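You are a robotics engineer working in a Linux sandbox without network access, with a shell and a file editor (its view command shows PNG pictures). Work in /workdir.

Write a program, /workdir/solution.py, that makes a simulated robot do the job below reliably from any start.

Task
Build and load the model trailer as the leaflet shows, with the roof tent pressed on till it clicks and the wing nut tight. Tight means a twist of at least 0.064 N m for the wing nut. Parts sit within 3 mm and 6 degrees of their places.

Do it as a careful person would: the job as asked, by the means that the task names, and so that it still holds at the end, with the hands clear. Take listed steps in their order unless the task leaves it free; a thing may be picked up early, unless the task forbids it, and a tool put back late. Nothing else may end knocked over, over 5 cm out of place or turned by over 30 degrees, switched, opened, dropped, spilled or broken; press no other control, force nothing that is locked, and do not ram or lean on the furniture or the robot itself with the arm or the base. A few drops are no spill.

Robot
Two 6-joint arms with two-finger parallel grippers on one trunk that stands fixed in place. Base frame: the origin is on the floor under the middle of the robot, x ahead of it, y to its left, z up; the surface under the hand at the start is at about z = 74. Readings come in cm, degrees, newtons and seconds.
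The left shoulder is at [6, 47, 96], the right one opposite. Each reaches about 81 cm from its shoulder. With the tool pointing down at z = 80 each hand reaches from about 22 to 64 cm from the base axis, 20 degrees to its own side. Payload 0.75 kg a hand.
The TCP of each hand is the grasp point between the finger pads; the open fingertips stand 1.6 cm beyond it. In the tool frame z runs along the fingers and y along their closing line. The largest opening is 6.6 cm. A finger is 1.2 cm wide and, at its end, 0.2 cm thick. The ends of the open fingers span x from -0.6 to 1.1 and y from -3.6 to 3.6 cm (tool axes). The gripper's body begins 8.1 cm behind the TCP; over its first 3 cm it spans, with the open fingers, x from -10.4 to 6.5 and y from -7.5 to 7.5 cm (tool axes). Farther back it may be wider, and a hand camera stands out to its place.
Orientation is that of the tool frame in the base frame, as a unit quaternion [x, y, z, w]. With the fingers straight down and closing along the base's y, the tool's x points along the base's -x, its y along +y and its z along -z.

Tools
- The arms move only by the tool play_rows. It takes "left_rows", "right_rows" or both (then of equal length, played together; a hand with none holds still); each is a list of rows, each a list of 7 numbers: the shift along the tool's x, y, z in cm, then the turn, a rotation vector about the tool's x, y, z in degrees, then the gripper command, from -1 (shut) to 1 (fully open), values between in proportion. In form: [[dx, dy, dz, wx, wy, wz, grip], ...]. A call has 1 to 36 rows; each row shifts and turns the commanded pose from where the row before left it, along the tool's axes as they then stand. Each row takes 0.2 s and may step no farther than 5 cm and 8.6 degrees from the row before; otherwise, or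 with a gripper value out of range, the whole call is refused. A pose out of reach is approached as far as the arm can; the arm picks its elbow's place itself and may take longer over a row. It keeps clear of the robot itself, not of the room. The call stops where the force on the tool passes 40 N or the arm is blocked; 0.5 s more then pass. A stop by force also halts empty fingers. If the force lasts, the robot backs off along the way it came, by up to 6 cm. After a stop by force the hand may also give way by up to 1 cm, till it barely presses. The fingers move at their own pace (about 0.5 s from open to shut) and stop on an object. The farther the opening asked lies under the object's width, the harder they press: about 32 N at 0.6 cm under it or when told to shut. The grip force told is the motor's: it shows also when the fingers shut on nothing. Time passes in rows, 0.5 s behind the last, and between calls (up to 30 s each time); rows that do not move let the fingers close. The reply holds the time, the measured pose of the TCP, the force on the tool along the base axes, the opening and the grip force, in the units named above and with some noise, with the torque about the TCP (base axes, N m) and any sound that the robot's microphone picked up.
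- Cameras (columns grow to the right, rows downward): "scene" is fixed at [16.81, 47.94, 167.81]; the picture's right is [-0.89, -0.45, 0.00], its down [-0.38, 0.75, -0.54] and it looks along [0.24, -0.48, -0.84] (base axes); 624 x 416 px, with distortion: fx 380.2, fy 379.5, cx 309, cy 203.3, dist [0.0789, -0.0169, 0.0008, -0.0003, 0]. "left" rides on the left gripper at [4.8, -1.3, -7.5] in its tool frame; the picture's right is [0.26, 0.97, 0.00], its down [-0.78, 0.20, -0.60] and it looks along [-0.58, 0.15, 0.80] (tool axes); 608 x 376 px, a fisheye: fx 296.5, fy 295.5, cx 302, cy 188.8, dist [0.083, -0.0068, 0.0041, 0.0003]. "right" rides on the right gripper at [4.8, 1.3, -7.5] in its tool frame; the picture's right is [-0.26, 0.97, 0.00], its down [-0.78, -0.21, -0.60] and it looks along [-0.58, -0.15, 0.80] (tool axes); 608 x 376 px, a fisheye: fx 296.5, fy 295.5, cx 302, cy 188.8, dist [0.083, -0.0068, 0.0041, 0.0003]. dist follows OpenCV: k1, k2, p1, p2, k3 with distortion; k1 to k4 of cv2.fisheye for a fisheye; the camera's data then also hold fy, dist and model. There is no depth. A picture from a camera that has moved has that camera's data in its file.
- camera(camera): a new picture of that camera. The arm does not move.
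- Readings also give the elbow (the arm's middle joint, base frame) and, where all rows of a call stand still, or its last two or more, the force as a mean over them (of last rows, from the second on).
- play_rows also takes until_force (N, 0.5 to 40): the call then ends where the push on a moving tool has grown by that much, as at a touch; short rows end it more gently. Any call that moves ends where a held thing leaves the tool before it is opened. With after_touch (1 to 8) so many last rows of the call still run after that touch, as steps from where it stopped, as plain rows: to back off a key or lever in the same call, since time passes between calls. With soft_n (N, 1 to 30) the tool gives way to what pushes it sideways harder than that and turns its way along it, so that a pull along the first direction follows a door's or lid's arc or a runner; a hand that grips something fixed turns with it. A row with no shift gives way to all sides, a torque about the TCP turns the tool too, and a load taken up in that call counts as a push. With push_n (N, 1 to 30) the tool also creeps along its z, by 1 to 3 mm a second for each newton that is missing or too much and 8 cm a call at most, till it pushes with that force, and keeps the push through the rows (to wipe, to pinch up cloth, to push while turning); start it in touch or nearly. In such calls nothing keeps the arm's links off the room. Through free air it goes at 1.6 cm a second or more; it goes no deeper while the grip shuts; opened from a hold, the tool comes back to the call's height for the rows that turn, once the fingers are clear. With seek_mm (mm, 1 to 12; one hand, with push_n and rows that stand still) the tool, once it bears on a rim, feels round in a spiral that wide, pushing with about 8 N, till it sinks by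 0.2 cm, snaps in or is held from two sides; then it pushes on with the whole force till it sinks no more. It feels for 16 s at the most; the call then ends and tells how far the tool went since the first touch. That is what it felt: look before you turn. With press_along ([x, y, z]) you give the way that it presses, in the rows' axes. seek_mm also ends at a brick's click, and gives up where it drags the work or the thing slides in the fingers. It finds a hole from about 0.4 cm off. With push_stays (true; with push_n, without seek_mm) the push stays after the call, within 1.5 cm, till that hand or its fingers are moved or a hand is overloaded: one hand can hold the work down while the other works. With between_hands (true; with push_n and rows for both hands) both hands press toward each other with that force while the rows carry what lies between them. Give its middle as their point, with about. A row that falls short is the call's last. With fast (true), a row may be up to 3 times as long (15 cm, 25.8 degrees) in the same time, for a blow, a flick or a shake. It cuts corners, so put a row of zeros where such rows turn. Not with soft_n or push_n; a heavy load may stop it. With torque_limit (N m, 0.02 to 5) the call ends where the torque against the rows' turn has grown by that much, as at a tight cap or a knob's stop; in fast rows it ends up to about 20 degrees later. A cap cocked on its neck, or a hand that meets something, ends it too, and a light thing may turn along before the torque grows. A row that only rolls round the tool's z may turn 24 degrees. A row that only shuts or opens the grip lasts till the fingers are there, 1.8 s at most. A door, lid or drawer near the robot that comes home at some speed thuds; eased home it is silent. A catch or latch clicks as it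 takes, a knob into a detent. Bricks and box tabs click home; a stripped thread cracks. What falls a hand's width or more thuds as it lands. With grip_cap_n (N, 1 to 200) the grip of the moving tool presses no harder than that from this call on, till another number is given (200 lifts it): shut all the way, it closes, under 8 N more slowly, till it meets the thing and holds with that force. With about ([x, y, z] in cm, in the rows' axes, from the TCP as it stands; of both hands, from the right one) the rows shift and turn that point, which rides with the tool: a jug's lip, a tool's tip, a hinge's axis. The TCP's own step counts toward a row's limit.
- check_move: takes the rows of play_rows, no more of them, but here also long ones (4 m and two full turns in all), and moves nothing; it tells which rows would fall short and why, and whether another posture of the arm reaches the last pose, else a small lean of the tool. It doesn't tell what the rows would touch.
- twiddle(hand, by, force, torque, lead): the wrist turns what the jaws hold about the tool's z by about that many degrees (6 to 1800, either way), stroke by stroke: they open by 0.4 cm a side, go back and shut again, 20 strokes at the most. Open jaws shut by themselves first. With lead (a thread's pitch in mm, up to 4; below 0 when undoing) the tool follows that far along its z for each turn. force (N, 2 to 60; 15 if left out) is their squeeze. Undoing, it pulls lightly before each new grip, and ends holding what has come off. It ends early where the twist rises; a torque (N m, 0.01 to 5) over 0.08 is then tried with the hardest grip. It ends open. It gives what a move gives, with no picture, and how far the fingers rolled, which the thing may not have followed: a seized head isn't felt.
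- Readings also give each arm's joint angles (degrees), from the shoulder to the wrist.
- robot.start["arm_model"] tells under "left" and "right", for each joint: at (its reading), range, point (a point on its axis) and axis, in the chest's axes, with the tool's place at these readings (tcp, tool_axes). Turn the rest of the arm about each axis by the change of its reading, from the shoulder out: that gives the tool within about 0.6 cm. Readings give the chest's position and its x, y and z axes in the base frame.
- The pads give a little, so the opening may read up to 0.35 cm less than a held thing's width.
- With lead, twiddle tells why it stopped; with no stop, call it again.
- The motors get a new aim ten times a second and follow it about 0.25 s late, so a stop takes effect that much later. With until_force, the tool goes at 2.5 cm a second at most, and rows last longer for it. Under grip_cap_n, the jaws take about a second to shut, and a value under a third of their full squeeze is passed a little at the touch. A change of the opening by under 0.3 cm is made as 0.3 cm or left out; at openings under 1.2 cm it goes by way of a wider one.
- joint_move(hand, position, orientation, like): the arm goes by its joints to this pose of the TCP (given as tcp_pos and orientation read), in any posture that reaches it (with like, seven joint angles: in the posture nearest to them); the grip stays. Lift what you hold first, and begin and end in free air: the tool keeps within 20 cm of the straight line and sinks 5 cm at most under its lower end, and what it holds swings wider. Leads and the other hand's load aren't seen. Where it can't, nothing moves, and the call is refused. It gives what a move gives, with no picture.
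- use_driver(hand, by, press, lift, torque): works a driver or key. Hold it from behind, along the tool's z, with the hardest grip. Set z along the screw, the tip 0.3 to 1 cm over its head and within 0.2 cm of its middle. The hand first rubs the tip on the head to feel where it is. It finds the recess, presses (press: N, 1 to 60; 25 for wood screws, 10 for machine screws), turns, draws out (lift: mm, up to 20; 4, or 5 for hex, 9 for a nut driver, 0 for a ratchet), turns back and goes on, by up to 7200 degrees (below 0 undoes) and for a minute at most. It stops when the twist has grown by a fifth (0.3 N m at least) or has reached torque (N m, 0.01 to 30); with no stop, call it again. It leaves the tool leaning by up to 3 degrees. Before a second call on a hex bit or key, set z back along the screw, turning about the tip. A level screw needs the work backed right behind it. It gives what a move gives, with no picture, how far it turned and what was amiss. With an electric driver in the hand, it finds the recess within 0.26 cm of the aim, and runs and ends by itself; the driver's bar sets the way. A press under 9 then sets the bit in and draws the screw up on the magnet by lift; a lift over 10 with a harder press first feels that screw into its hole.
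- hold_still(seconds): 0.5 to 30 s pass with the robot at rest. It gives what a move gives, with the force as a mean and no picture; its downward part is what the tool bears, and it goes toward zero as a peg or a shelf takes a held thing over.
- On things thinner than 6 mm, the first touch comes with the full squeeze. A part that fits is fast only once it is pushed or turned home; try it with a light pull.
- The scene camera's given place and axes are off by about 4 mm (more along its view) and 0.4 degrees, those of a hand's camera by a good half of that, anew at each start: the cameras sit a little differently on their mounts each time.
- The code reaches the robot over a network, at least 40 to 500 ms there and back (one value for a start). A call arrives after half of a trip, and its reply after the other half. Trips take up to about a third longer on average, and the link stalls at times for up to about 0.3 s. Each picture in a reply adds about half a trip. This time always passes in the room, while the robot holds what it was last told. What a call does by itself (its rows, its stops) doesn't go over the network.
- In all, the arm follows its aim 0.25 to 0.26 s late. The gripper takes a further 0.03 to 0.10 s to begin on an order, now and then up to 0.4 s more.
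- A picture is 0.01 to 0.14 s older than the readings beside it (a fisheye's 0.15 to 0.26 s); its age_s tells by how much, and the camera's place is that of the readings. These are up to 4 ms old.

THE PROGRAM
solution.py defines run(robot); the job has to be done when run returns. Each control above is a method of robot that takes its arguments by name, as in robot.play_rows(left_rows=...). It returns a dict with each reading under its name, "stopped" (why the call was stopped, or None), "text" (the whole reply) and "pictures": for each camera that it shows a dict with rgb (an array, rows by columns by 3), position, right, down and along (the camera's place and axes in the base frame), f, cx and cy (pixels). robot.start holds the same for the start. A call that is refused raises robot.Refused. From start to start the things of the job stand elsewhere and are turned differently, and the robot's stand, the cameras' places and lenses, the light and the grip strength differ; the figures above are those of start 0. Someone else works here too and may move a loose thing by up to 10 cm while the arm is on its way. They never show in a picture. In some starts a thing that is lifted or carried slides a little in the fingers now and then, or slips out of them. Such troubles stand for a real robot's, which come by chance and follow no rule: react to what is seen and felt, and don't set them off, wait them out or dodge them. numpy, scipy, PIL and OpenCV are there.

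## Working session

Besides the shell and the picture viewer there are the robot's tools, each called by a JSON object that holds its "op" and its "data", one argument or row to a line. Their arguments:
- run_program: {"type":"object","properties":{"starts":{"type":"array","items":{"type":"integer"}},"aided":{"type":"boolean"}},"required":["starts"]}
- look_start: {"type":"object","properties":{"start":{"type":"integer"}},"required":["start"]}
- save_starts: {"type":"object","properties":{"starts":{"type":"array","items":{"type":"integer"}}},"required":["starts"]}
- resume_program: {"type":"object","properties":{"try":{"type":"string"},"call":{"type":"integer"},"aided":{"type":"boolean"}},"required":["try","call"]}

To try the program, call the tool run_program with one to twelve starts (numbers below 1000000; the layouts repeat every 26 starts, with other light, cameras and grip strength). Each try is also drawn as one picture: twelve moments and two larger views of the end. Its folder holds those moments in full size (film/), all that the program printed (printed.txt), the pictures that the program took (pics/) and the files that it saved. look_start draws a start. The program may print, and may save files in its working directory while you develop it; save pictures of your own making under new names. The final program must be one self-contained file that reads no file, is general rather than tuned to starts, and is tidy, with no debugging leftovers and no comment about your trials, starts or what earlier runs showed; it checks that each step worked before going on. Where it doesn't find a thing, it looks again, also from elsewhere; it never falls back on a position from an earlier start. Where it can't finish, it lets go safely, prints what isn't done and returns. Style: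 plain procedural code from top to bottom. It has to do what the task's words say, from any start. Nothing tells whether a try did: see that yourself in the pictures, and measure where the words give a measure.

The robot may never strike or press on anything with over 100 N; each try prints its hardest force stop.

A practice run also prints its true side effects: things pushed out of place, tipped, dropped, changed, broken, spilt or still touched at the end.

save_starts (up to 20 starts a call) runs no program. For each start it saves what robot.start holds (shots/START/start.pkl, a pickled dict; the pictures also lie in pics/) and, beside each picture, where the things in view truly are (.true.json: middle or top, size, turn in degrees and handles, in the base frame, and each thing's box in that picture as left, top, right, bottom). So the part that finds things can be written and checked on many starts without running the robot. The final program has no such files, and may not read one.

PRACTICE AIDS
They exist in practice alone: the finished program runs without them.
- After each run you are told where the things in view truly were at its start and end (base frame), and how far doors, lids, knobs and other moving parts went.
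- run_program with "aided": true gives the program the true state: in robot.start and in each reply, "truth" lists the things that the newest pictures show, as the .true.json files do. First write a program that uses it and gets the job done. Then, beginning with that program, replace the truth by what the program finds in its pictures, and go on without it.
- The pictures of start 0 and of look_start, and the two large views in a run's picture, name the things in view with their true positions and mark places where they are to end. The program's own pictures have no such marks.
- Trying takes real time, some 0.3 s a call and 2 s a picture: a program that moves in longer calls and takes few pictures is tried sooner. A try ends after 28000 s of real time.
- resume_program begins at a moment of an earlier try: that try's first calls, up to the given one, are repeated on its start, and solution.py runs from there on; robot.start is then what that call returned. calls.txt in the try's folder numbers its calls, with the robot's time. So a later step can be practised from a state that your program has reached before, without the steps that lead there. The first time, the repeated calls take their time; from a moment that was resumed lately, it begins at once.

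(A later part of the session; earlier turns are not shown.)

```bash
cd /workdir; cat src/40_arms.py src/45_space.py src/50_sight.py
```

```text
# ---------------------------------------------------------------------------------------------
# The arms. Joint angles are true ones unless they are called "read": true = read + offsets.
# ---------------------------------------------------------------------------------------------
HANDS = ("left", "right")
SHOULDERS = {"left": np.array([6, 47, 96]), "right": np.array([6, -47, 96])}
UPPER_ARM, FOREARM, HAND_LENGTH, ELBOW_BEND = 30.585, 30.0, 19.97, 11.23
JOINT_LIMITS = np.array([(-110, -60, ELBOW_BEND + 14, -110, 12, -168), (110, 67, 160, 110, 120, 168)])
FRICTION_LAG = np.array([0.09, 0.7, 0.27, 0.1, 0.17, 0.1])
LEAST_STEP = np.array([0.04, 0.12, 0.1, 0.1, 0.1, 0.15])
WIDE_OPEN = 6.6


def arm_pose(hand, q):
    """The tool's frame at these joint angles."""
    elbow = frame(SHOULDERS[hand]) @ turn(2, q[0]) @ turn(1, q[1] + ELBOW_BEND) @ frame((0, 0, UPPER_ARM))
    wrist = elbow @ turn(1, q[2] - ELBOW_BEND) @ frame((0, 0, FOREARM))
    return wrist @ turn(2, q[3]) @ turn(1, q[4]) @ turn(2, q[5]) @ frame((0, 0, HAND_LENGTH))


def arm_joints(hand, poses):
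    """Joint angles for one tool frame or many. Out of reach, the elbow comes out straight."""
    wrist = poses[..., :3, 3] - HAND_LENGTH * poses[..., :3, 2] - SHOULDERS[hand]
    waist = np.arctan2(wrist[..., 1], wrist[..., 0])
    bend = np.arccos(np.clip(((wrist**2).sum(-1) - UPPER_ARM**2 - FOREARM**2) / (2 * UPPER_ARM * FOREARM), -1, 1))
    upper = np.arctan2(np.hypot(wrist[..., 0], wrist[..., 1]), wrist[..., 2])
    upper -= np.arctan2(FOREARM * np.sin(bend), UPPER_ARM + FOREARM * np.cos(bend))
    c, s, down, out = np.cos(waist), np.sin(waist), np.cos(upper + bend), np.sin(upper + bend)
    forearm = np.stack([c * down, s * down, -out, -s, c, 0 * c, c * out, s * out, down], -1)
    m = forearm.reshape(*np.shape(c), 3, 3) @ poses[..., :3, :3]
    joints = [waist, upper, bend, np.arctan2(m[..., 1, 2], m[..., 0, 2]),
              np.arccos(np.clip(m[..., 2, 2], -1, 1)), np.arctan2(m[..., 2, 1], -m[..., 2, 0])]
    return np.degrees(np.stack(joints, -1)) + (0, -ELBOW_BEND, ELBOW_BEND, 0, 0, 0)


def strain(hand, poses):
    """How hard tool frames are for an arm: 0 well inside its ranges, infinite beyond them."""
    joints = arm_joints(hand, poses)
    room = np.minimum(joints - JOINT_LIMITS[0], JOINT_LIMITS[1] - joints) / (10, 10, 30, 40, 20, 20)
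    return np.where(room.min(-1) > 0.1, (np.clip(1 - room, 0, 1) ** 2).sum(-1), np.inf)


def read_joints(reply, hand):
    """The joint readings, sharpened by the finer reading of the TCP."""
    mirror = -1 if hand == "left" else 1
    joints = np.delete(reply[hand + "_joint angles"], 2) * (mirror, 1, 1, mirror, 1, mirror)
    here = arm_pose(hand, joints)[:3, 3]
    rates = np.array([arm_pose(hand, joints + step)[:3, 3] - here for step in 0.01 * np.eye(6)]) / 0.01
    return joints + rates @ np.linalg.solve(rates.T @ rates + 0.02 * np.eye(3), reply[hand + "_tcp_pos"] - here)


def new_arm(reply, hand):
    """sense is the way that each joint last ran; bias is where it rests from its target, friction aside."""
    read = read_joints(reply, hand)
    return {"read": read, "aim": arm_pose(hand, read), "offsets": np.zeros(6), "sense": np.ones(6),
            "bias": np.array([0, 0.4, 0, 0, 0, 0]), "opening": WIDE_OPEN, "width": reply[hand + "_gripper_width"],
            "load": None, "parked": False}


def tool_pose(job, hand):
    arm = job["arms"][hand]
    return arm_pose(hand, arm["read"] + arm["offsets"])


def note_reply(job, reply):
    job["reply"] = reply
    job["snaps"] += "snap" in reply["text"] or "click" in reply["text"]
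    for hand, arm in job["arms"].items():
        arm["read"], arm["width"] = read_joints(reply, hand), reply[hand + "_gripper_width"]
        if reply["stopped"]:
            arm["aim"] = arm_pose(hand, arm["read"])
    return not reply["stopped"]


def play(job, hand, aims, **options):
    """Plays rows through these commanded frames. False if a call was stopped."""
    arm, rows, last = job["arms"][hand], [], job["arms"][hand]["aim"]
    grip = float(np.clip(2 * arm["opening"] / WIDE_OPEN - 1, -1, 1))
    for aim in aims:
        distance, angle = gap(last, aim)
        for left in range(int(max(distance / 4.9, angle / 8.5)) + 1, 0, -1):
            step = to_twist(inverse(last) @ aim) / left
            last = last @ from_twist(step)
            rows.append(([*map(float, step), grip], last))
    for first in range(0, len(rows), 36):
        batch = rows[first:first + 36]
        arm["aim"] = batch[-1][1]
        reply = job["robot"].play_rows(**{hand + "_rows": [row for row, _ in batch]}, **options)
        if not note_reply(job, reply):
            return False
        if "out of reach" in reply["text"]:
            arm["aim"] = arm_pose(hand, arm["read"])
            return False
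    return True


def follow(job, hand, path, free=True, **options):
    """Moves through a list of joint angles. Each target leads its joint by as much as friction holds
    that joint back; a move through free air also measures the joints' bias anew."""
    arm = job["arms"][hand]
    at, target, moved, targets = arm["read"], arm_joints(hand, arm["aim"]), np.zeros(6, bool), []
    for joints in path:
        step = joints - arm["offsets"] - at
        going = (np.abs(step) > LEAST_STEP) | (moved & (step * arm["sense"] > 0))
        turned = going & (step * arm["sense"] < 0)
        arm["sense"] = np.where(turned, -arm["sense"], arm["sense"])
        lead = arm["sense"] * FRICTION_LAG - arm["bias"]
        if turned.any() and not targets:
            targets.append(np.where(turned, at + lead, target))
        at, moved = np.where(going, at + step, at), moved | going
        target = np.where(going, at + lead, target)
        targets.append(target)
    done = play(job, hand, [arm_pose(hand, joints) for joints in targets + targets[-1:]], **options)
    if done and free:
        arm["bias"] = arm["bias"] + moved * 0.65 * np.clip(arm["read"] - at, -1.5, 1.5)
    return done


def line_path(hand, start, goal, step=2.0):
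    """Joint angles along the straight way between two tool frames."""
    distance, angle = gap(start, goal)
    count = int(max(distance / step, angle / (2 * step))) + 1
    return list(arm_joints(hand, np.array([blend(start, goal, (k + 1) / count) for k in range(count)])))


def swing_path(hand, start, goal):
    """Joint angles that change evenly between two sets of them, gently at both ends."""
    marks = [arm_pose(hand, start + (goal - start) * share) for share in np.linspace(0, 1, 7)]
    distance, angle = 6 * np.max([gap(a, b) for a, b in zip(marks, marks[1:])], axis=0)
    count = int(max(distance / 4.2, angle / 8)) + 1
    shares = np.r_[0.35, 1:count, count - 0.35, count] / count if count > 1 else (0.5, 1)
    return [start + (goal - start) * share for share in shares]


def glide(job, hand, pose, step=2.0, **options):
    return follow(job, hand, line_path(hand, tool_pose(job, hand), pose, step), **options)


def settle(job, hand, pose, tolerance=0.08, tries=3):
    """Brings the tool to rest at a pose in free air."""
    for _ in range(tries):
        distance, angle = gap(tool_pose(job, hand), pose)
        if distance < tolerance and angle < 7 * tolerance:
            break
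        if not glide(job, hand, pose, 1.0):
            return False
    return True


def set_opening(job, hand, opening, **options):
    job["arms"][hand]["opening"] = opening
    return play(job, hand, [job["arms"][hand]["aim"]] * 2, **options)


# ---------------------------------------------------------------------------------------------
# Free space: a map of how high things stand, against which the hand and its load are checked.
# ---------------------------------------------------------------------------------------------
CELL, MAP_CORNER, MAP_SIZE = 0.1, np.array([10, -75]), (900, 1500)
MARGINS = (0.1, 0.3, 0.6, 1.2, 2.0)
TRUNK = [block(10, 17.5, -75, 75, 70, 85)] + [block(10, 19.3, s * 39, s * 57, 70, 88) for s in SIDES]


def skin(solids, spacing):
    """Points spread over the surfaces of convex solids."""
    points = []
    for corners in solids:
        for a, b, c in corners[ConvexHull(corners).simplices]:
            n = int(max(np.linalg.norm([b - a, c - a, c - b], axis=1)) / spacing * 1.5) + 1
            i, j = np.nonzero(np.add.outer(np.arange(n + 1), np.arange(n + 1)) <= n)
            points.append(a + np.outer(i, b - a) / n + np.outer(j, c - a) / n)
    points = np.concatenate([*solids, *points])
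    return points[np.unique(np.round(points / spacing), axis=0, return_index=True)[1]]


def gripper_model():
    """The fingers as the camera sees them, and surface points of a finger and of the gripper's body."""
    finger = finger_solids(1)
    tip, root = skin([np.concatenate(finger)], 0.25), skin(finger, 0.6)
    body = [block(-2.2, 2.2, -7.5, 7.5, -10.2, -7.0), block(3.6, 6.5, -3.6, 3.6, -11, -6.8),
            block(-10.4, 6.5, -3.2, 3.2, -15, -9.6), block(-3.5, 3.5, -3.5, 3.5, -24, -9.6)]
    return {"fingers": {side: make_shape(finger_solids(side)) for side in SIDES},
            "finger": np.vstack([tip[tip[:, 2] > -2], root[root[:, 2] < -2]]), "body": skin(body, 1.2)}


def height_map(job, without=(), bottoms=(0, np.inf)):
    """For each of the margins, the height of the things when they are grown by that margin.
    Only solids count whose bottoms lie between the given heights."""
    heights = np.full(MAP_SIZE, job["board"]["pose"][2, 3] - BOARD_THICK, np.float32)
    solids = [carry(thing["pose"], solid) for thing in job["things"] for solid in thing["shape"]["solids"]
              if thing["pose"] is not None and thing["name"] not in without]
    solids = [solid for solid in TRUNK + solids if bottoms[0] < solid[:, 2].min() < bottoms[1]]
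    for solid in sorted(solids, key=lambda solid: solid[:, 2].max()):
        cells = np.round((solid[:, 1::-1] - MAP_CORNER[::-1]) / CELL).astype(np.int32)
        cv2.fillConvexPoly(heights, cv2.convexHull(cells), float(solid[:, 2].max()))
    grown, kernels = [], [cv2.getStructuringElement(kind, (3, 3)) for kind in (cv2.MORPH_CROSS, cv2.MORPH_RECT)]
    for step in range(1, round(MARGINS[-1] / CELL) + 1):
        heights = cv2.dilate(heights, kernels[step % 2])
        if round(step * CELL, 2) in MARGINS:
            grown.append(heights + step * CELL)
    return grown


def headroom(heights, points):
    """How far the lowest of the points lies above a height map."""
    cells = np.clip(np.round((points[:, :2] - MAP_CORNER) / CELL).astype(int), 0, np.array(MAP_SIZE) - 1)
    return (points[:, 2] - heights[cells[:, 0], cells[:, 1]]).min()


def finger_points(job, *openings):
    finger = job["gripper"]["finger"]
    return np.vstack([(finger + (0, opening / 2, 0)) * (1, side, 1) for side in SIDES for opening in openings])


def clearance(job, space, pose, fingers):
    """0 if the hand at this pose would touch something, up to 3 with ample room."""
    fingers, body = carry(pose, fingers), carry(pose, job["gripper"]["body"])
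    level = 0
    while level < 3 and headroom(space[level], fingers) > 0 and headroom(space[level + 2], body) > 0:
        level += 1
    return level


def within_reach(hand, pose):
    """The pose, drawn level toward the shoulder as far as the arm needs it."""
    wrist = pose[:3, 3] - HAND_LENGTH * pose[:3, 2] - SHOULDERS[hand]
    allowed = np.sqrt(max(59.5**2 - wrist[2] ** 2, 1)) / np.hypot(wrist[0], wrist[1])
    return frame((*wrist[:2] * min(0, allowed - 1), 0)) @ pose


def travel_path(job, hand, goal):
    """Joint angles of the lowest way to a pose that keeps well above everything: up, across, down."""
    arm, start = job["arms"][hand], tool_pose(job, hand)
    load = arm["load"]
    heights = height_map(job, [load["name"]] if load else [])[-1]
    points = [finger_points(job, arm["width"], arm["opening"])[::5], job["gripper"]["body"][::2]]
    points = np.vstack(points + ([carry(arm["hold"], load["skin"])] if load else []))
    ends = []
    for pose in (start, goal):
        rise = max(0.0, -headroom(heights, carry(pose, points)) + 0.3)
        ends.append(within_reach(hand, raised(pose, rise)) if rise else pose)
    for level in min(end[2, 3] for end in ends) + np.arange(0, 30, 2.0):
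        up, over = (within_reach(hand, raised(end, level - end[2, 3])) if level > end[2, 3] else end for end in ends)
        across = swing_path(hand, arm_joints(hand, up), arm_joints(hand, over))
        if all(headroom(heights, carry(arm_pose(hand, joints), points)) > -0.3 for joints in across):
            break
    corners = [(start, ends[0]), (ends[0], up), None, (over, ends[1]), (ends[1], goal)]
    return [joints for pair in corners if pair is None or gap(*pair)[0] > 0.05
            for joints in (line_path(hand, *pair) if pair else across)]


def travel(job, hand, goal):
    """Takes a hand to a pose, after the other one has made way."""
    other = HANDS[hand == "left"]
    if not job["arms"][other]["parked"]:
        park(job, other)
    job["arms"][hand]["parked"] = False
    return follow(job, hand, travel_path(job, hand, goal))


def pointing(yaw, lean=0.0, toward=0.0):
    """The tool pointing down, then leaning toward a bearing. At yaw 0 its camera faces away from the robot."""
    return turn(2, toward) @ turn(1, -lean) @ turn(2, yaw - toward) @ turn(1, 180)


def park(job, hand):
    side = 1 if hand == "left" else -1
    job["arms"][hand]["parked"] = True
    return follow(job, hand, travel_path(job, hand, frame((32, 42 * side, 100)) @ pointing(0)))


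# ---------------------------------------------------------------------------------------------
# Looking: pictures from the hands, and the errors of the cameras and joints.
# ---------------------------------------------------------------------------------------------


def camera_frame(picture):
    axes = np.array([picture["right"], picture["down"], picture["along"]]).T
    return frame(picture["position"], Rotation.from_matrix(axes).as_matrix())


def seen_from(pose, origin, doubt):
    """A doubt given in the frame origin, as a doubt in the frame pose."""
    m = adjoint(inverse(pose) @ origin)
    return m @ doubt @ m.T


def measure_mount(job, hand, picture):
    """Where the camera truly sits on the tool, from how the open fingers show in its picture."""
    arm = job["arms"][hand]
    told = inverse(arm_pose(hand, arm["read"])) @ camera_frame(picture)
    marks = [(line + (0, side * arm["width"] / 2, 0), normal) for side in SIDES for line, normal in finger_model(side)[1]]
    screens = [block(0, 0.1, 0, 0.1, -30, -29)]
    doubt = seen_from(np.eye(4), told, spread(0.17, 0.17, 0.3, 0.17, 0.17, 0.17))
    fit = fit_pose(make_view(picture, told), make_shape([], marks, screens, 0.1), np.eye(4), doubt)
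    return inverse(fit["pose"]) @ told if fit["match"] > 0.5 else told


def aim_view(job, view):
    """Sets a hand view's camera and fingers by the present calibration."""
    arm = job["arms"][view["by"]]
    view["tool"] = arm_pose(view["by"], view["read"] + arm["offsets"])
    view["camera"] = view["tool"] @ arm["mount"]
    view["hand"] = [(job["gripper"]["fingers"][side], view["tool"] @ frame((0, side * view["width"] / 2, 0)), 0.1)
                    for side in SIDES]
    return view


def take_view(job, hand):
    arm = job["arms"][hand]
    picture = job["robot"].camera(camera=hand)["pictures"][hand]
    return aim_view(job, {**make_view(picture, None), "by": hand, "read": arm["read"], "width": arm["width"]})


def look_pose(job, hand, point, distance, yaw, lean=0.0, toward=0.0, lowest=0.0):
    """An easy pose near the wished one from which the point shows between the fingertips, or None."""
    mount = job["arms"][hand]["mount"]
    ahead = mount[:3, 3] + unit((-0.38, -0.08 * mount[1, 3], 1)) * distance
    wish = pointing(yaw, lean, toward)
    turns = np.array([pointing(yaw + more, tilt, bearing) for more in (0, -30, 30, -60, 60)
                      for tilt in range(0, 56, 5) for bearing in range(0, 360, 30)])
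    poses = frame(point) @ turns @ frame(-ahead)
    change = np.arccos(np.clip((np.einsum("nij,ij->n", turns, wish) - 2) / 2, -1, 1))
    costs = np.where(poses[:, 2, 3] > lowest, strain(hand, poses) + 2 * change, np.inf)
    space, fingers = height_map(job), finger_points(job, WIDE_OPEN)
    for k in np.argsort(costs)[:60]:
        if costs[k] < np.inf and clearance(job, space, raised(poses[k], -2), fingers) == 3:
            return poses[k]
    return None


def find_board(picture, height):
    """The board's rough pose, from where the scene picture shows wood with plain table round it."""
    cell, corner = 0.5, np.array([0, -80])
    x, y = np.meshgrid(corner[0] + cell * np.arange(220), corner[1] + cell * np.arange(320), indexing="ij")
    local = carry(inverse(camera_frame(picture)), np.stack([x, y, np.full(x.shape, height)], -1))
    ground = cv2.remap(picture["rgb"], to_pixels(picture, local).astype(np.float32), None, cv2.INTER_LINEAR) + 4.0
    warmth, light = np.log(ground[..., 0] / ground[..., 2]), ground.max(2)
    lit = light > 0.45 * np.percentile(light, 95)
    table, wood = np.percentile(warmth[lit], (20, 95))
    evidence = (np.clip((2 * warmth - table - wood) / (0.5 * (wood - table)), -1, 1) * lit).astype(np.float32)
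    best = (-np.inf, None)
    u, v = np.meshgrid(*[cell * np.arange(-100, 101)] * 2, indexing="ij")
    for yaw in np.arange(-40, 40.1, 2):
        c, s = np.cos(np.radians(yaw)), np.sin(np.radians(yaw))
        beyond = np.maximum(np.abs(c * u + s * v) - BOARD_HALF[0], np.abs(c * v - s * u) - BOARD_HALF[1])
        pattern = np.select([beyond < -3, beyond < 0, beyond < 3], [0.3, 1, -1], 0).astype(np.float32)
        scores = cv2.filter2D(evidence, -1, pattern, borderType=cv2.BORDER_CONSTANT)
        at = np.unravel_index(scores.argmax(), scores.shape)
        if scores[at] > best[0]:
            best = (scores[at], flat(x[at], y[at], height, yaw))
    return best[1]


def calibrate(job, sightings):
    """Finds the joint offsets and the poses of the board and trailer that agree best with all sightings."""
    def poses_of(values):
        return {"board": flat(*values[12:16]), "trailer": flat(*values[16:18], values[14] + DECK_HEIGHT, values[18])}

    def misfit(values):
        poses, out = poses_of(values), [values[:12] / np.tile((1, 1, 1, 3, 3, 3), 2), (values[12:] - first[12:]) / 10]
        for view, name, seen, weight in sightings:
            offsets = values[6:12] if view["by"] == "right" else values[:6]
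            camera = arm_pose(view["by"], view["read"] + offsets) @ job["arms"][view["by"]]["mount"]
            miss = weight @ to_twist(inverse(camera @ seen) @ poses[name])
            out.append(miss / (1 + miss @ miss / 40) ** 0.25)
        return np.concatenate([*out, [(values[14] - TABLE_HEIGHT - BOARD_THICK) / 0.3]])

    board, trailer = job["board"]["pose"], job["trailer"]["pose"]
    first = np.r_[(*(job["arms"][hand]["offsets"] for hand in HANDS),
                   board[:3, 3], yaw_of(board), trailer[:2, 3], yaw_of(trailer))]
    values = least_squares(misfit, first, max_nfev=12).x
    job["arms"]["left"]["offsets"], job["arms"]["right"]["offsets"] = values[:6], values[6:12]
    for name, pose in poses_of(values).items():
        job[name]["pose"] = pose


def wrist_doubt(view, pose, shift, angle):
    """The doubt about a thing's pose that comes from the arm which holds the camera."""
    return seen_from(pose, view["tool"] @ frame((0, 0, -HAND_LENGTH / 2)), spread(*[shift] * 3, *[angle] * 3))


def sighting(view, name, fit):
    """A thing's pose as the camera saw it, with the weight that this deserves."""
    noise = np.linalg.inv(fit["info"] / 6 + 1e-4 * np.eye(6)) + wrist_doubt(view, fit["pose"], 0.07, 0.12)
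    return view, name, inverse(view["camera"]) @ fit["pose"], np.linalg.cholesky(np.linalg.inv(noise)).T


def blockers(job, *without):
    """The known things that may hide something."""
    return [(thing["shape"], thing["pose"], 0.1) for thing in job["things"]
            if thing["pose"] is not None and not any(thing is other for other in without)]
```

```bash
cd /workdir; cat src/60_plan.py; cat src/90_job.py
```

```text
# ---------------------------------------------------------------------------------------------
# Planning: which hand takes a part how, and where it sets it down on the way if it has to.
# ---------------------------------------------------------------------------------------------
FINGERTIP = np.array([0.4, 0, 1.66])
HAND_CORNERS = np.array([(-0.1, 0, 1.66), (0.92, 0, 1.66), (6.9, 0, -6.3), (-10.8, 0, -9.1)])
ACROSS_X, ACROSS_Y, ACROSS_Z = [turn(2, 90)], [np.eye(4)], [turn(0, 90)]
ALL_ROUND = [turn(2, angle) for angle in range(0, 180, 15)]
GRIPS = {  # closing lines, the width there, points to hold, how far the fingertips go past them, and a cost
    "trailer": [(ACROSS_Y, 1.36, [(-8.2, 3.3, -2.05)], 0.7, 0)],
    "tank": [(ACROSS_Y, 4.2, [(0, 0, 1.85)], 0.3, 0), (ACROSS_X, 5.6, [(0, 0, 1.85)], 0.3, 0.4),
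             (ACROSS_Y, 4.2, [(s * 1.7, 0, 2.3) for s in SIDES], 0.3, 1.5),
             (ACROSS_X, 5.6, [(0, s * 1.0, 2.3) for s in SIDES], 0.3, 1.9), (ALL_ROUND, 1.36, [(0, 0, 3.7)], 0.15, 4.0)],
    "cooler": [(ACROSS_Y, 4.1, [(0, 0, 1.9)], 0.3, 0), (ACROSS_X, 5.5, [(0, 0, 1.9)], 0.3, 0.4),
               (ACROSS_Y, 4.1, [(s * 1.7, 0, 2.3) for s in SIDES], 0.3, 1.5),
               (ACROSS_X, 5.5, [(0, s * 1.0, 2.3) for s in SIDES], 0.3, 1.9)],
    "chest": [(ACROSS_Y, 3.45, [(0, 0, 1.65)], 0.25, 0), (ACROSS_X, 5.8, [(0, 0, 1.65)], 0.25, 0.6),
              (ACROSS_Y, 3.5, [(s * 1.8, 0, 1.9) for s in SIDES], 0.25, 1.5)],
    "can": [(ACROSS_Y, 1.58, [(0, 0, 2.6)], 0.2, 0), (ACROSS_X, 3.36, [(0, 0, 2.5), (0, 0, 1.2)], 0.1, 0.1),
            (ACROSS_Z, 4.47, [(0, 0, 2.23)], 0.15, 0.5)],
    "bottle": [(ALL_ROUND, 2.16, [(0, 0, 2.2), (0, 0, 1.2)], 0.3, 0), (ACROSS_Z, 4.38, [(0, 0, 2.19)], 0.3, 0.5)],
    "mudguard": [(ACROSS_Y, 2.6, [(0, 0, 2.05)], 0.5, 0), (ACROSS_Y, 2.6, [(s * 1.8, 0, 2.05) for s in SIDES], 0.5, 1.2)],
    "side": [(ACROSS_Y, 0.56, [(x, 0, 1.7) for x in (0, -2, 2, -4, 4, -6.7, 6.7)], 0.5, 0)],
    "end": [(ACROSS_Y, 0.56, [(x, 0, z) for x in (0, -1.6, 1.6, -4, 4)], 0.5, cost) for z, cost in ((1.7, 0), (2.3, 0.3))],
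    "hoop": [(ACROSS_Y, 0.86, [(x, 0, 6.9) for x in (0, -1.8, 1.8, -5.2, 5.2)], 0.7, 0),
             (ACROSS_X, 0.86, [(x, 0, 4.8) for x in (-5.6, 5.6)], 0.1, 0.6)],
    "rack": [(ACROSS_X, 0.45, [(x, y, 0.85) for x in (-5.07, 5.07) for y in (0, -2.2, 2.2)], 0.45, 0)],
    "wheel": [(ALL_ROUND, 5.66, [(0, 0, 1.1)], 0.35, 0)],
    "tent": [(ACROSS_Y, 5.18, [(0, 0, 1.45)], 0.35, 0), (ACROSS_Y, 5.18, [(s * 2.9, 0, 1.45) for s in SIDES], 0.35, 1.5)],
    "nut": [(ACROSS_X, 3.02, [(0, 0, 1.1)], 0.65, 0), (ACROSS_X, 3.02, [(0, 0, 1.3)], 0.2, 1.5),
            (ACROSS_Y, 1.26, [(0, 0, 0.6)], 0.25, 1.0)]}
LET_GO = {"mudguard": 0.5, "nut": 0.45}  # how high over its seat the hand stops lowering a part
CRAMPED = (7.0, 1.0, 0.3, 0.0)
PLAY_TO_TAKE, PLAY_TO_LEAVE, RELAY_COST = 0.8, 0.4, 2.0
STRIP = -19.2  # the middle of the strip of table in front of the board


def grasps_of(kind):
    """The tool's frames in the part's frame, with the widths that they hold and their costs."""
    leans, tip = np.r_[-60:61:5, 70:291:10], FINGERTIP * (0.25 if kind == "nut" else 1, 1, 1)
    entries = [(frame(point) @ line @ turn(2, flip) @ turn(1, 180 + lean) @ frame((0, 0, depth) - tip),
                width, cost + 0.1 * np.hypot(*point[:2]))
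               for lines, width, points, depth, cost in GRIPS[kind]
               for line in lines for flip in (0, 180) for point in points for lean in leans]
    return dict(zip(("poses", "widths", "costs"), map(np.array, zip(*entries))))


def hold_costs(poses, part, lift=3.0):
    """For each pose of a part, each hand and each grasp: how hard it is to hold the part so and lift it."""
    grasps = part["grasps"]
    costs = np.full((len(poses), len(HANDS), len(grasps["costs"])), np.inf)
    for pose, row in zip(poses, costs):
        upward = pose[2] @ grasps["poses"]
        lean = np.degrees(np.arccos(np.clip(-upward[:, 2], -1, 1)))
        usable = (lean < 56) & (np.abs(upward[:, 1]) < 0.45)
        usable &= (upward[:, :3] @ HAND_CORNERS.T).min(1) + upward[:, 3] > carry(pose, part["skin"])[:, 2].min() + 0.1
        tools = pose @ grasps["poses"][usable]
        for k, hand in enumerate(HANDS):
            row[k, usable] = strain(hand, np.stack([tools, raised(tools, lift)])).mean(0)
        row += (lean / 45) ** 2 + grasps["costs"] / 2
    return costs


def seat_costs(poses, part):
    """The same for poses on the trailer, where the nut has to be held by its wings from straight above."""
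    if part["kind"] != "nut":
        return hold_costs(poses, part)
    grasps = part["grasps"]
    axial = (grasps["poses"][:, 2, 2] < -0.999) & (grasps["widths"] == grasps["widths"].max())
    return np.where(axial, hold_costs(poses, part, 1.0), np.inf)


def likenesses(part, pose):
    """The poses in which a part looks and fits the same."""
    step = 15 if part["kind"] in (*ROUND, "nut") else 360 if part["kind"] == "rack" else 180
    return [pose @ turn(2, angle) for angle in range(0, 360, step)]


def relay_poses(job, part, space):
    """Free poses for a part, upright or lying as it does now: some where both hands reach, some near it."""
    board, up = job["board"]["pose"], part["pose"][2, :3]
    lanes = np.r_[np.arange(-12.5, 13, 1.5), [] if part["kind"] in ROUND else STRIP]
    spots = carry(board, [(x, y, 0) for x in lanes for y in np.arange(-38.5, 39, 1.5)])
    spots[:, 2] = ground_height(job, spots)
    shared = np.max([np.linalg.norm((spots - SHOULDERS[hand])[:, :2], axis=1) for hand in HANDS], axis=0)
    near = np.linalg.norm(spots - part["pose"][:3, 3], axis=1) + 99 * (spots[:, 2] < board[2, 3])
    rests = [] if part["kind"] in ("side", "end", "hoop") else [np.eye(4)]
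    if up[2] < 0.7:
        axis = np.eye(3)[np.abs(up).argmax()] * np.sign(up[np.abs(up).argmax()])
        rests.append(frame(rotation=Rotation.align_vectors([(0, 0, 1)], [axis])[0].as_matrix()))
    poses = []
    for rest in rests:
        rest = rest @ frame(-part["skin"].mean(0))
        rest = raised(rest, -carry(rest, part["skin"])[:, 2].min())
        turned = [turn(2, yaw_of(board) + yaw) @ rest for yaw in range(0, 360, 15)]
        outlines = [carry(pose, np.vstack([part["skin"][::3], *part["shape"]["solids"]])) * (1, 1, 0) for pose in turned]
        for order, count in ((shared, 4), (near, 2)):
            taken = []
            for spot in spots[np.argsort(order)]:
                level = 2 if spot[2] == board[2, 3] else 1
                if any(np.linalg.norm(spot - other) < 4 for other in taken) or headroom(space[level], spot[None]) < -0.7:
                    continue
                free = [frame(spot) @ pose for pose, outline in zip(turned, outlines)
                        if headroom(space[level], spot + outline) > -0.7 and ground_height(job, spot + outline).min() == spot[2]]
                poses, taken = poses + free, taken + [spot] * bool(free)
                if len(taken) == count:
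                    break
    return poses


def cramping(job, space, part, pose, index, play):
    """What it costs for lack of room to have the open fingers round a part, at one of its grasps."""
    width, pose = part["grasps"]["widths"][index], pose @ part["grasps"]["poses"][index]
    fingers = finger_points(job, min(WIDE_OPEN, width + play))
    if not all(clearance(job, space, raised(backed(pose, distance), 0.3), fingers[::4]) for distance in (3, 6)):
        return np.inf
    level = clearance(job, space, pose, fingers)
    if level == 0 and clearance(job, space, raised(pose, 0.25), finger_points(job, width + play / 2)) == 0:
        return np.inf
    return CRAMPED[level]


def plan_move(job, part, place):
    """The first leg of the cheapest way of a part to its place, as a dict, or None if there is no way."""
    grasps, space = part["grasps"], height_map(job, [part["name"]])
    goals = likenesses(part, raised(place, LET_GO.get(part["kind"], 0)))
    poses = [part["pose"], *goals, *relay_poses(job, part, space)]
    costs, first = hold_costs(poses, part), 1 + len(goals)
    for hand, grasp in part["failed"]:
        unlike = np.linalg.norm((grasps["poses"] - grasp) * (1, 1, 1, 0.3), axis=(1, 2))
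        costs[0, HANDS.index(hand)] += np.exp(-(unlike / 0.6) ** 2)
    costs[1:first] = 1.5 * seat_costs(goals, part)
    checked = np.zeros(costs.shape[::2], bool)
    while True:
        values = [np.r_[np.inf, np.zeros(len(goals)), np.full(len(poses) - first, np.inf)]]
        for _ in range(2):
            onward = (costs + values[-1][:, None, None]).min(0)
            values.append(np.r_[values[0][:first], (costs[first:] + onward).min((1, 2)) + RELAY_COST])
        node, legs, unchecked = 0, [], set()
        for value in values[::-1]:
            onward = costs + value[:, None, None]
            totals = costs[node] + onward.min(0)
            ranked = [(node, onward[:, hand, grasp].argmin(), hand, grasp, totals[hand, grasp])
                      for hand, grasp in zip(*np.unravel_index(np.argsort(totals, axis=None)[:40], totals.shape))
                      if totals[hand, grasp] < np.inf]
            if not ranked:
                return None
            legs.append(ranked[0])
            if not checked[ranked[0][:2], ranked[0][3]].all():
                unchecked |= {(end, grasp) for *ends, _, grasp, _ in ranked for end in ends if not checked[end, grasp]}
            node = ranked[0][1]
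            if node < first:
                break
        if not unchecked:
            _, node, hand, grasp, cost = legs[0]
            return {"hand": HANDS[hand], "grasp": grasps["poses"][grasp], "width": grasps["widths"][grasp],
                    "goal": poses[node], "last": node < first, "cost": cost}
        for node, grasp in unchecked:
            play = PLAY_TO_LEAVE if 0 < node < first else PLAY_TO_TAKE
            costs[node, :, grasp] += cramping(job, space, part, poses[node], grasp, play)
            checked[node, grasp] = True
# ---------------------------------------------------------------------------------------------
# The job.
# ---------------------------------------------------------------------------------------------
MODELS = {"board": board_model, "trailer": trailer_model, "mudguard": mudguard_model, "tank": tank_model,
          "cooler": cooler_model, "chest": chest_model, "can": can_model, "bottle": bottle_model,
          "side": side_model, "end": end_model, "hoop": hoop_model, "rack": rack_model, "wheel": wheel_model,
          "tent": tent_model, "nut": nut_model}
STEPS = (  # the leaflet: each part, what carries it, its place on the trailer (x, y, z, yaw) and how deep it enters there
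    ("mudguard", "trailer", (8, -1, -1.8, 90), 1.06), ("mudguard", "trailer", (-8, -1, -1.8, 90), 1.06),
    ("tank", "trailer", (0, 5.6, 0, 0), 0.5), ("cooler", "trailer", (0, 0, 0, 0), 0.5),
    ("chest", "trailer", (0, -5.6, 0, 0), 0.5), ("can", "trailer", (2.7, 12.7, -0.6, 90), 0.5),
    ("can", "trailer", (-2.7, 12.7, -0.6, 90), 0.5), ("bottle", "trailer", (0, 15, -0.6, 0), 0.65),
    ("side", "trailer", (5.6, 0, 0, 90), 1.1), ("side", "trailer", (-5.6, 0, 0, 90), 1.1),
    ("end", "trailer", (0, 9.4, 0, 0), 1.1), ("end", "trailer", (0, -9.4, 0, 0), 1.1),
    ("hoop", "trailer", (0, 9.4, 0, 0), 1.1), ("hoop", "trailer", (0, -9.4, 0, 0), 1.1),
    ("rack", "hoop", (0, 0, 7.33, 0), 1.0), ("wheel", "rack", (0, -5.22, 7.75, 0), 3.03),
    ("tent", "rack", (0, 3.7, 7.8, 90), 0.35), ("nut", "rack", (0, -5.22, 10.0, 0), 0.78))
STAGES = {0: 1, 1: 10, 10: 14, 14: 18}  # the steps before which the trailer may be drawn, and the next such step


def new_job(robot):
    job = {"robot": robot, "reply": robot.start, "gripper": gripper_model(), "things": [], "snaps": 0,
           "arms": {hand: new_arm(robot.start, hand) for hand in HANDS}}
    for kind, model in MODELS.items():
        shape = make_shape(*model(), 0.6 if kind == "board" else 0.3)
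        points = None if kind == "board" else skin(shape["solids"], 0.5)
        grasps = grasps_of(kind) if kind in GRIPS else None
        for number in range(2 if kind in ("mudguard", "can", "side", "end", "hoop") else 1):
            job["things"].append({"name": f"{kind} {number + 1}", "kind": kind, "shape": shape, "skin": points,
                                  "grasps": grasps, "pose": None, "failed": [], "seat": None})
    job["board"], job["trailer"] = job["things"][:2]
    job["trailer"]["seat"] = np.eye(4)
    for hand in HANDS:
        job["arms"][hand]["mount"] = measure_mount(job, hand, robot.start["pictures"][hand])
    return job


def build(job):
    """Takes the steps in their order, till one of them can't be done."""
    for number, step in enumerate(STEPS):
        if number < len(on_trailer(job)) - 1:
            continue
        checkpoint(job, number)
        if number in STAGES:
            stand = best_stand(job, job["home"], STEPS[number:STAGES[number]], STEPS[STAGES[number]:])
            if stand is not None:
                draw_trailer(job, stand)
        if not fit_part(job, *step):
            return
    checkpoint(job, len(STEPS))


def finish(job):
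    """Puts back what is still held, takes both hands away and tells what is left undone."""
    for hand, arm in job["arms"].items():
        if holding(job, hand):
            set_down(job, hand, arm["source"])
        arm["opening"] = WIDE_OPEN
        park(job, hand)
    left = [kind for kind, *_ in STEPS[len(on_trailer(job)) - 1:]]
    print("Not done: " + ", ".join(left) if left else "The trailer is built: the tent clicked and the wing nut is tight.")


def run(robot):
    job = new_job(robot)
    try:
        views = survey(job) or survey(job)
        if views:
            find_parts(job, views)
            views.clear()
            job["home"] = job["trailer"]["pose"]
            build(job)
    except robot.Refused as refusal:
        print("A move was refused:", refusal)
    finish(job)
```

```bash
cd /workdir; cat src/70_hands.py
```

```text
# ---------------------------------------------------------------------------------------------
# Handling: looking closely, taking a part, and putting it down.
# ---------------------------------------------------------------------------------------------
SEEN = 0.5
NUDGES = [(0, 0)] * 2 + [radius * turn(2, angle)[:2, 0] for radius, angles in
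                         ((0.12, (0, 180, 90, 270)), (0, (0, 0)), (0.2, (45, 225, 135, 315))) for angle in angles]


def named(job, kind):
    return [thing for thing in job["things"] if thing["kind"] == kind]


def held_pose(job, hand):
    return tool_pose(job, hand) @ job["arms"][hand]["hold"]


def look(job, hand):
    """A new view from a hand; what it holds is taken to be where it was in the fingers."""
    arm = job["arms"][hand]
    if arm["load"]:
        arm["load"]["pose"] = held_pose(job, hand)
    return take_view(job, hand)


def sight(job, view, part, shift, angle):
    """Refits a resting part near where it is believed to be. False if the picture doesn't show it there."""
    doubt = doubt_about(part, part["pose"], shift, angle) + wrist_doubt(view, part["pose"], 0.06, 0.15)
    fit = fit_pose(view, part["shape"], part["pose"], doubt, blockers(job, part))
    trace("   sight", part["name"], fit["match"], fit["count"], to_twist(inverse(part["pose"]) @ fit["pose"]))
    shown(view, part["shape"], fit, "sight " + part["name"])
    if fit["match"] < (FOUND if part["kind"] == "nut" else SEEN) or fit["count"] < 15:
        return False
    part["pose"] = fit["pose"]
    return True


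def sight_load(job, view):
    """Refits a held part, which may have slid in the fingers. False if the picture doesn't show it."""
    arm = job["arms"][view["by"]]
    part, pose, pads = arm["load"], view["tool"] @ arm["hold"], view["tool"] @ frame(FINGERTIP)
    best = None
    for slide in (0.15, 0.5, 1.1):
        doubt = spinless(part, seen_from(pose, pads, spread(slide, 0.06, slide, 1.2, 16 * slide, 1.2)))
        if slide < 1 or best["match"] < 0.62:
            fit = fit_pose(view, part["shape"], pose, doubt, blockers(job, part))
            best = fit if best is None or fit["match"] > best["match"] + 0.06 else best
    trace("   load", part["name"], best["match"], best["count"], to_twist(inverse(pads) @ best["pose"] @ inverse(pose) @ pads))
    shown(view, part["shape"], best, "load " + part["name"])
    if best["match"] < FOUND or best["count"] < 10:
        return False
    part["pose"], arm["hold"] = best["pose"], inverse(view["tool"]) @ best["pose"]
    return True


def level_trailer(job):
    pose = job["trailer"]["pose"]
    return flat(*pose[:2, 3], job["board"]["pose"][2, 3] + DECK_HEIGHT, yaw_of(pose))


def sight_trailer(job, view, carrier, shift):
    """Refits the trailer with all that is on it, then by the carrier alone: the things that take the next part."""
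    load, pose, whole = on_trailer(job), level_trailer(job), loaded_trailer(job)
    doubt = wrist_doubt(view, pose, 0.15, 0.35) + spread(shift, shift, 0.05, 0.1, 0.1, 4 * shift)
    fit = fit_pose(view, whole, pose, doubt, blockers(job, *load))
    trace("   trailer", fit["match"], fit["count"], to_twist(inverse(job["trailer"]["pose"]) @ fit["pose"]))
    shown(view, whole, fit, "trailer")
    if fit["match"] < SEEN or fit["count"] < 40:
        return False
    move_trailer(job, fit["pose"])
    if len(load) > 1:
        members = named(job, carrier)
        part = joined([(thing["shape"], thing["seat"]) for thing in members])
        doubt = 4 * fit["doubt"] + spread(0.05, 0.05, 0.03, 0.1, 0.1, 0.2)
        fine = refine_pose(view, part, fit["pose"], fit["pose"], doubt, blockers(job, *members))
        trace("    carrier", fine["match"], fine["count"], to_twist(inverse(fit["pose"]) @ fine["pose"]))
        if fine["match"] > SEEN:
            move_trailer(job, fine["pose"])
    return True


def nearer_hand(point):
    return min(HANDS, key=lambda hand: np.linalg.norm(point - SHOULDERS[hand]))


def views_round(job, hand, point, distance):
    """Views down onto a point from several sides."""
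    arm = job["arms"][hand]
    outward = np.degrees(np.arctan2(*(point - SHOULDERS[hand])[1::-1]))
    arm["opening"] = 0 if arm["load"] else WIDE_OPEN
    for yaw in outward + np.array([-110, -20, 110]):
        pose = look_pose(job, hand, point, distance, yaw, 25, yaw + 180)
        if pose is not None and travel(job, hand, pose):
            yield look(job, hand)


def search_trailer(job, hand):
    """Looks for the trailer round where it was last. False if it isn't found."""
    for view in views_round(job, hand, job["trailer"]["pose"][:3, 3], 30):
        fit = find_large(view, loaded_trailer(job), level_trailer(job), 10, blockers(job, *on_trailer(job)))
        if fit:
            trace("REFOUND TRAILER", to_twist(inverse(job["trailer"]["pose"]) @ fit["pose"]))
            move_trailer(job, fit["pose"])
            return True
    return False


def search(job, part):
    """Looks for a part round where it was last, then all over the table. False if it isn't found."""
    last, part["pose"], views = part["pose"], None, []
    board = job["board"]["pose"]
    points = [] if last is None else [carry(last, part["skin"].mean(0))]
    points += list(carry(board, [(-10, 32, 0), (12, 32, 0), (-8, 8, 0), (-8, -14, 0), (-6, -38, 0), (12, -20, 0)]))
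    for point in points:
        point[2] = board[2, 3]
        views = views[-3:] + list(views_round(job, nearer_hand(point), point, 28))
        score, pose = locate(job, part, views, likely_spots(job, part, views)) if views else (0, None)
        trace("SEARCH", part["name"], point, score, pose is not None and to_twist(pose))
        if score > (FOUND if part["kind"] == "nut" else SEEN):
            part["pose"] = pose
            return True
    return False


def backed_clear(job, space, pose, distance):
    """The pose, backed off at least so far, and farther till the wide open hand is well clear."""
    fingers = finger_points(job, WIDE_OPEN, WIDE_OPEN / 2)
    while distance < 16 and clearance(job, space, backed(pose, distance), fingers) < 3:
        distance += 1
    return backed(pose, distance)


def reachable(hand, pose):
    return within_reach(hand, pose) if strain(hand, pose) == np.inf else pose


def roomy_opening(job, space, pose, width, least):
    """An opening for a thing of this width that leaves the most room both inside and outside the fingers."""
    for play, level in ((2.0, 3), (1.4, 3), (1.2, 2), (0.9, 2), (0.7, 1)):
        opening = min(WIDE_OPEN, width + play)
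        if play > least and clearance(job, space, pose, finger_points(job, opening)) >= level:
            return opening
    return min(WIDE_OPEN, width + least)


def withdraw(job, hand, distance=7):
    """Draws the open fingers back from a thing, then opens them wide."""
    pose = tool_pose(job, hand)
    glide(job, hand, backed(pose, 2.5), 0.8)
    glide(job, hand, reachable(hand, backed_clear(job, height_map(job), pose, distance)))
    set_opening(job, hand, WIDE_OPEN)


def close_on(job, hand, pose, width):
    """Goes in to a pose and shuts the fingers. False unless they then hold something of this width."""
    arm = job["arms"][hand]
    glide(job, hand, backed(pose, 0.6), 0.7)
    if gap(tool_pose(job, hand), backed(pose, 0.6))[0] < 0.7 and settle(job, hand, pose, 0.13):
        trace("   in", to_twist(inverse(pose) @ tool_pose(job, hand)))
        opening = arm["opening"]
        if gap(tool_pose(job, hand), pose)[0] < 0.45 and set_opening(job, hand, 0) and -0.4 < arm["width"] - width < 0.25:
            trace("   shut", arm["width"], width, job["reply"][hand + "_grip_force"])
            return True
        trace("   GRASP FAILED", arm["width"], width, to_twist(inverse(pose) @ tool_pose(job, hand)))
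        set_opening(job, hand, opening)
    trace("   NO GRASP", to_twist(inverse(pose) @ tool_pose(job, hand)))
    withdraw(job, hand)
    return False


def take(job, part, move):
    """Goes to a part, looks at it and grips it. False if that didn't work; the part's pose is then what is known."""
    hand, grasp, planned = move["hand"], move["grasp"], part["pose"]
    arm, space = job["arms"][hand], height_map(job, [part["name"]])
    arm["opening"] = WIDE_OPEN
    travel(job, hand, reachable(hand, backed_clear(job, height_map(job), planned @ grasp, 7)))
    if not sight(job, look(job, hand), part, 0.35, 4):
        search(job, part)
        return False
    if np.dot(gap(planned, part["pose"]), (1, 0.1)) > 1.6:
        trace("   ELSEWHERE", part["name"])
        return False
    pose = part["pose"] @ grasp
    set_opening(job, hand, roomy_opening(job, space, pose, move["width"], PLAY_TO_TAKE - 0.1))
    inside = carry(inverse(grasp), part["skin"])
    inside = inside[(np.abs(inside[:, 0] - FINGERTIP[0]) < 1.5) & (np.abs(inside[:, 1]) < move["width"] / 2 + 0.3)]
    glide(job, hand, backed(pose, FINGERTIP[2] - inside[:, 2].min() + 0.9), 1.5)
    if not sight(job, look(job, hand), part, 0.08, 1):
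        trace("   UNSEEN CLOSE", part["name"])
        withdraw(job, hand)
        if not sight(job, look(job, hand), part, 0.35, 4):
            search(job, part)
        part["failed"].append((hand, grasp))
        return False
    if not close_on(job, hand, part["pose"] @ grasp, move["width"]):
        part["failed"].append((hand, grasp))
        return False
    slid = to_twist(inverse(tool_pose(job, hand)) @ part["pose"] @ grasp) * (1, 0, 1, 0, 1, 0)
    arm.update(load=part, hold=from_twist(slid) @ inverse(grasp), held=arm["width"], source=part["pose"])
    part["failed"] = []
    return True


def holding(job, hand):
    """Whether the hand still has its part. If not, the hand is opened."""
    arm = job["arms"][hand]
    if arm["load"] and ("left the tool" in (job["reply"]["stopped"] or "") or arm["width"] < arm["held"] - 0.3):
        trace("   LOST", arm["load"]["name"], arm["width"], arm["held"], tool_pose(job, hand)[:3, 3])
        arm["load"]["pose"], arm["load"] = held_pose(job, hand), None
        set_opening(job, hand, min(WIDE_OPEN, arm["held"] + PLAY_TO_TAKE))
    return arm["load"] is not None


def carrying_pose(job, hand, pose, height=0.0):
    """The tool's pose that brings the held part to a pose, or so high over it."""
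    return reachable(hand, raised(pose, height) @ inverse(job["arms"][hand]["hold"]))


def carry_to(job, hand, pose, height):
    """Lifts the held part straight up and takes it over a pose. False if it is lost on the way."""
    glide(job, hand, reachable(hand, raised(tool_pose(job, hand), 1.8)), 0.6, free=False)
    for _ in range(3):
        if not holding(job, hand) or travel(job, hand, carrying_pose(job, hand, pose, height)):
            break
    return holding(job, hand)


def let_go(job, hand, play):
    arm = job["arms"][hand]
    part, pose = arm["load"], tool_pose(job, hand)
    opening = roomy_opening(job, height_map(job, [part["name"]]), pose, arm["width"], play)
    part["pose"], arm["load"] = held_pose(job, hand), None
    set_opening(job, hand, min(opening, arm["width"] + 1.4))
    withdraw(job, hand)


def set_down(job, hand, pose):
    """Puts the held part down on the board or table. False if it is lost on the way."""
    part = job["arms"][hand]["load"]
    if not carry_to(job, hand, pose, 2.0):
        return False
    sight_load(job, look(job, hand))
    glide(job, hand, carrying_pose(job, hand, pose, 0.7), 0.7)
    glide(job, hand, carrying_pose(job, hand, pose, -0.15), 0.3, free=False)
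    if not holding(job, hand):
        return False
    trace("   down", to_twist(inverse(pose) @ held_pose(job, hand)))
    let_go(job, hand, PLAY_TO_TAKE)
    part["pose"] = pose
    return True


def misses(part, pose, place):
    """How far a part's lowest points lie from their places: the most sideways, and the most upward."""
    points = part["skin"]
    foot = points[points[:, 2] < points[:, 2].min() + 0.3] * ((0, 0, 1) if part["kind"] == "nut" else 1)
    miss = carry(inverse(place) @ pose, foot) - foot
    return np.linalg.norm(miss[:, :2], axis=1).max(), miss[:, 2].max()


def sight_both(job, hand, carrier, shift):
    """Looks at the held part and the trailer. False if one of them isn't seen."""
    view = look(job, hand)
    return holding(job, hand) and sight_load(job, view) and sight_trailer(job, view, carrier, shift)


def hover(job, hand, aim, height):
    """Brings the held part to rest so high over its aim, coming down afresh till it hangs true."""
    for attempt in range(5):
        if attempt:
            glide(job, hand, carrying_pose(job, hand, aim, height + 0.7), 0.7)
        settle(job, hand, carrying_pose(job, hand, aim, height), 0.07, 2)
        aside, high = misses(job["arms"][hand]["load"], held_pose(job, hand), raised(aim, height))
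        if aside < 0.08 + 0.01 * attempt and abs(high) < 0.25:
            break
    trace("  ready", attempt, aside, to_twist(inverse(aim) @ held_pose(job, hand)))


def lower_in(job, hand, seat, carrier, depth, nudge):
    """Lowers the held part into its seat, and looks whether it has gone in."""
    part, aim = job["arms"][hand]["load"], job["trailer"]["pose"] @ seat @ frame((*nudge, 0))
    left = LET_GO.get(part["kind"], 0)
    hover(job, hand, aim, depth + 0.3)
    if depth - 0.75 > left:
        glide(job, hand, carrying_pose(job, hand, aim, depth - 0.75), 0.3, free=False)
        trace("  entered", to_twist(inverse(aim) @ held_pose(job, hand)), job["reply"][hand + "_wrist_force"])
        if (inverse(aim) @ held_pose(job, hand))[2, 3] > depth - 0.3:
            return False
    glide(job, hand, carrying_pose(job, hand, aim, left - 0.15), 0.35, free=False)
    trace("  lowered", to_twist(inverse(aim) @ held_pose(job, hand)), job["reply"][hand + "_wrist_force"])
    if not sight_both(job, hand, carrier, 0.1):
        return False
    aside, high = misses(part, part["pose"], job["trailer"]["pose"] @ seat)
    trace("  in?", aside, high, to_twist(inverse(job["trailer"]["pose"] @ seat) @ part["pose"]))
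    return aside < (0.25 if part["kind"] in ("tent", "nut") else 0.35) and high < max(left + 0.33, depth - 0.45)


def press_home(job, hand):
    """Presses the held part straight down. True if it has clicked."""
    arm, down = job["arms"][hand], [float(value) for value in -tool_pose(job, hand)[2, :3]]
    play(job, hand, [arm["aim"]] * 10, push_n=25, press_along=down)
    trace("  pressed", job["snaps"], job["reply"][hand + "_wrist_force"])
    arm["aim"] = arm_pose(hand, arm["read"])
    return job["snaps"] > 0


def insert(job, hand, seat, carrier, depth):
    """Takes the held part to its seat on the trailer and lowers it in. False if it didn't go in."""
    part, trailer = job["arms"][hand]["load"], job["trailer"]
    clear = 0.15 - headroom(height_map(job, [part["name"]])[1], carry(trailer["pose"] @ seat, part["skin"]))
    clear = max(clear, depth + 0.45)
    for _ in range(2):
        if carry_to(job, hand, trailer["pose"] @ seat, clear + 1.5) and sight_both(job, hand, carrier, 0.4):
            break
        if not holding(job, hand) or not search_trailer(job, hand):
            return False
    else:
        return False
    heights, job["snaps"] = [clear] + [depth + 0.45] * int(clear > depth + 1.2), 0
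    for nudge in NUDGES:
        for height in heights:
            settle(job, hand, carrying_pose(job, hand, trailer["pose"] @ seat, height), 0.1, 2)
            if not sight_both(job, hand, carrier, 0.1):
                return False
            trace("  over", height, to_twist(inverse(trailer["pose"] @ seat) @ part["pose"]))
        entered = lower_in(job, hand, seat, carrier, depth, nudge)
        if part["kind"] == "tent" and (entered or job["snaps"]):
            entered = press_home(job, hand)
        if entered or not holding(job, hand):
            return holding(job, hand)
        trace("  MISSED", part["name"])
        glide(job, hand, carrying_pose(job, hand, trailer["pose"] @ seat, depth + 0.7), 0.5, free=False)
        heights = [depth + 0.5]
    return False
```

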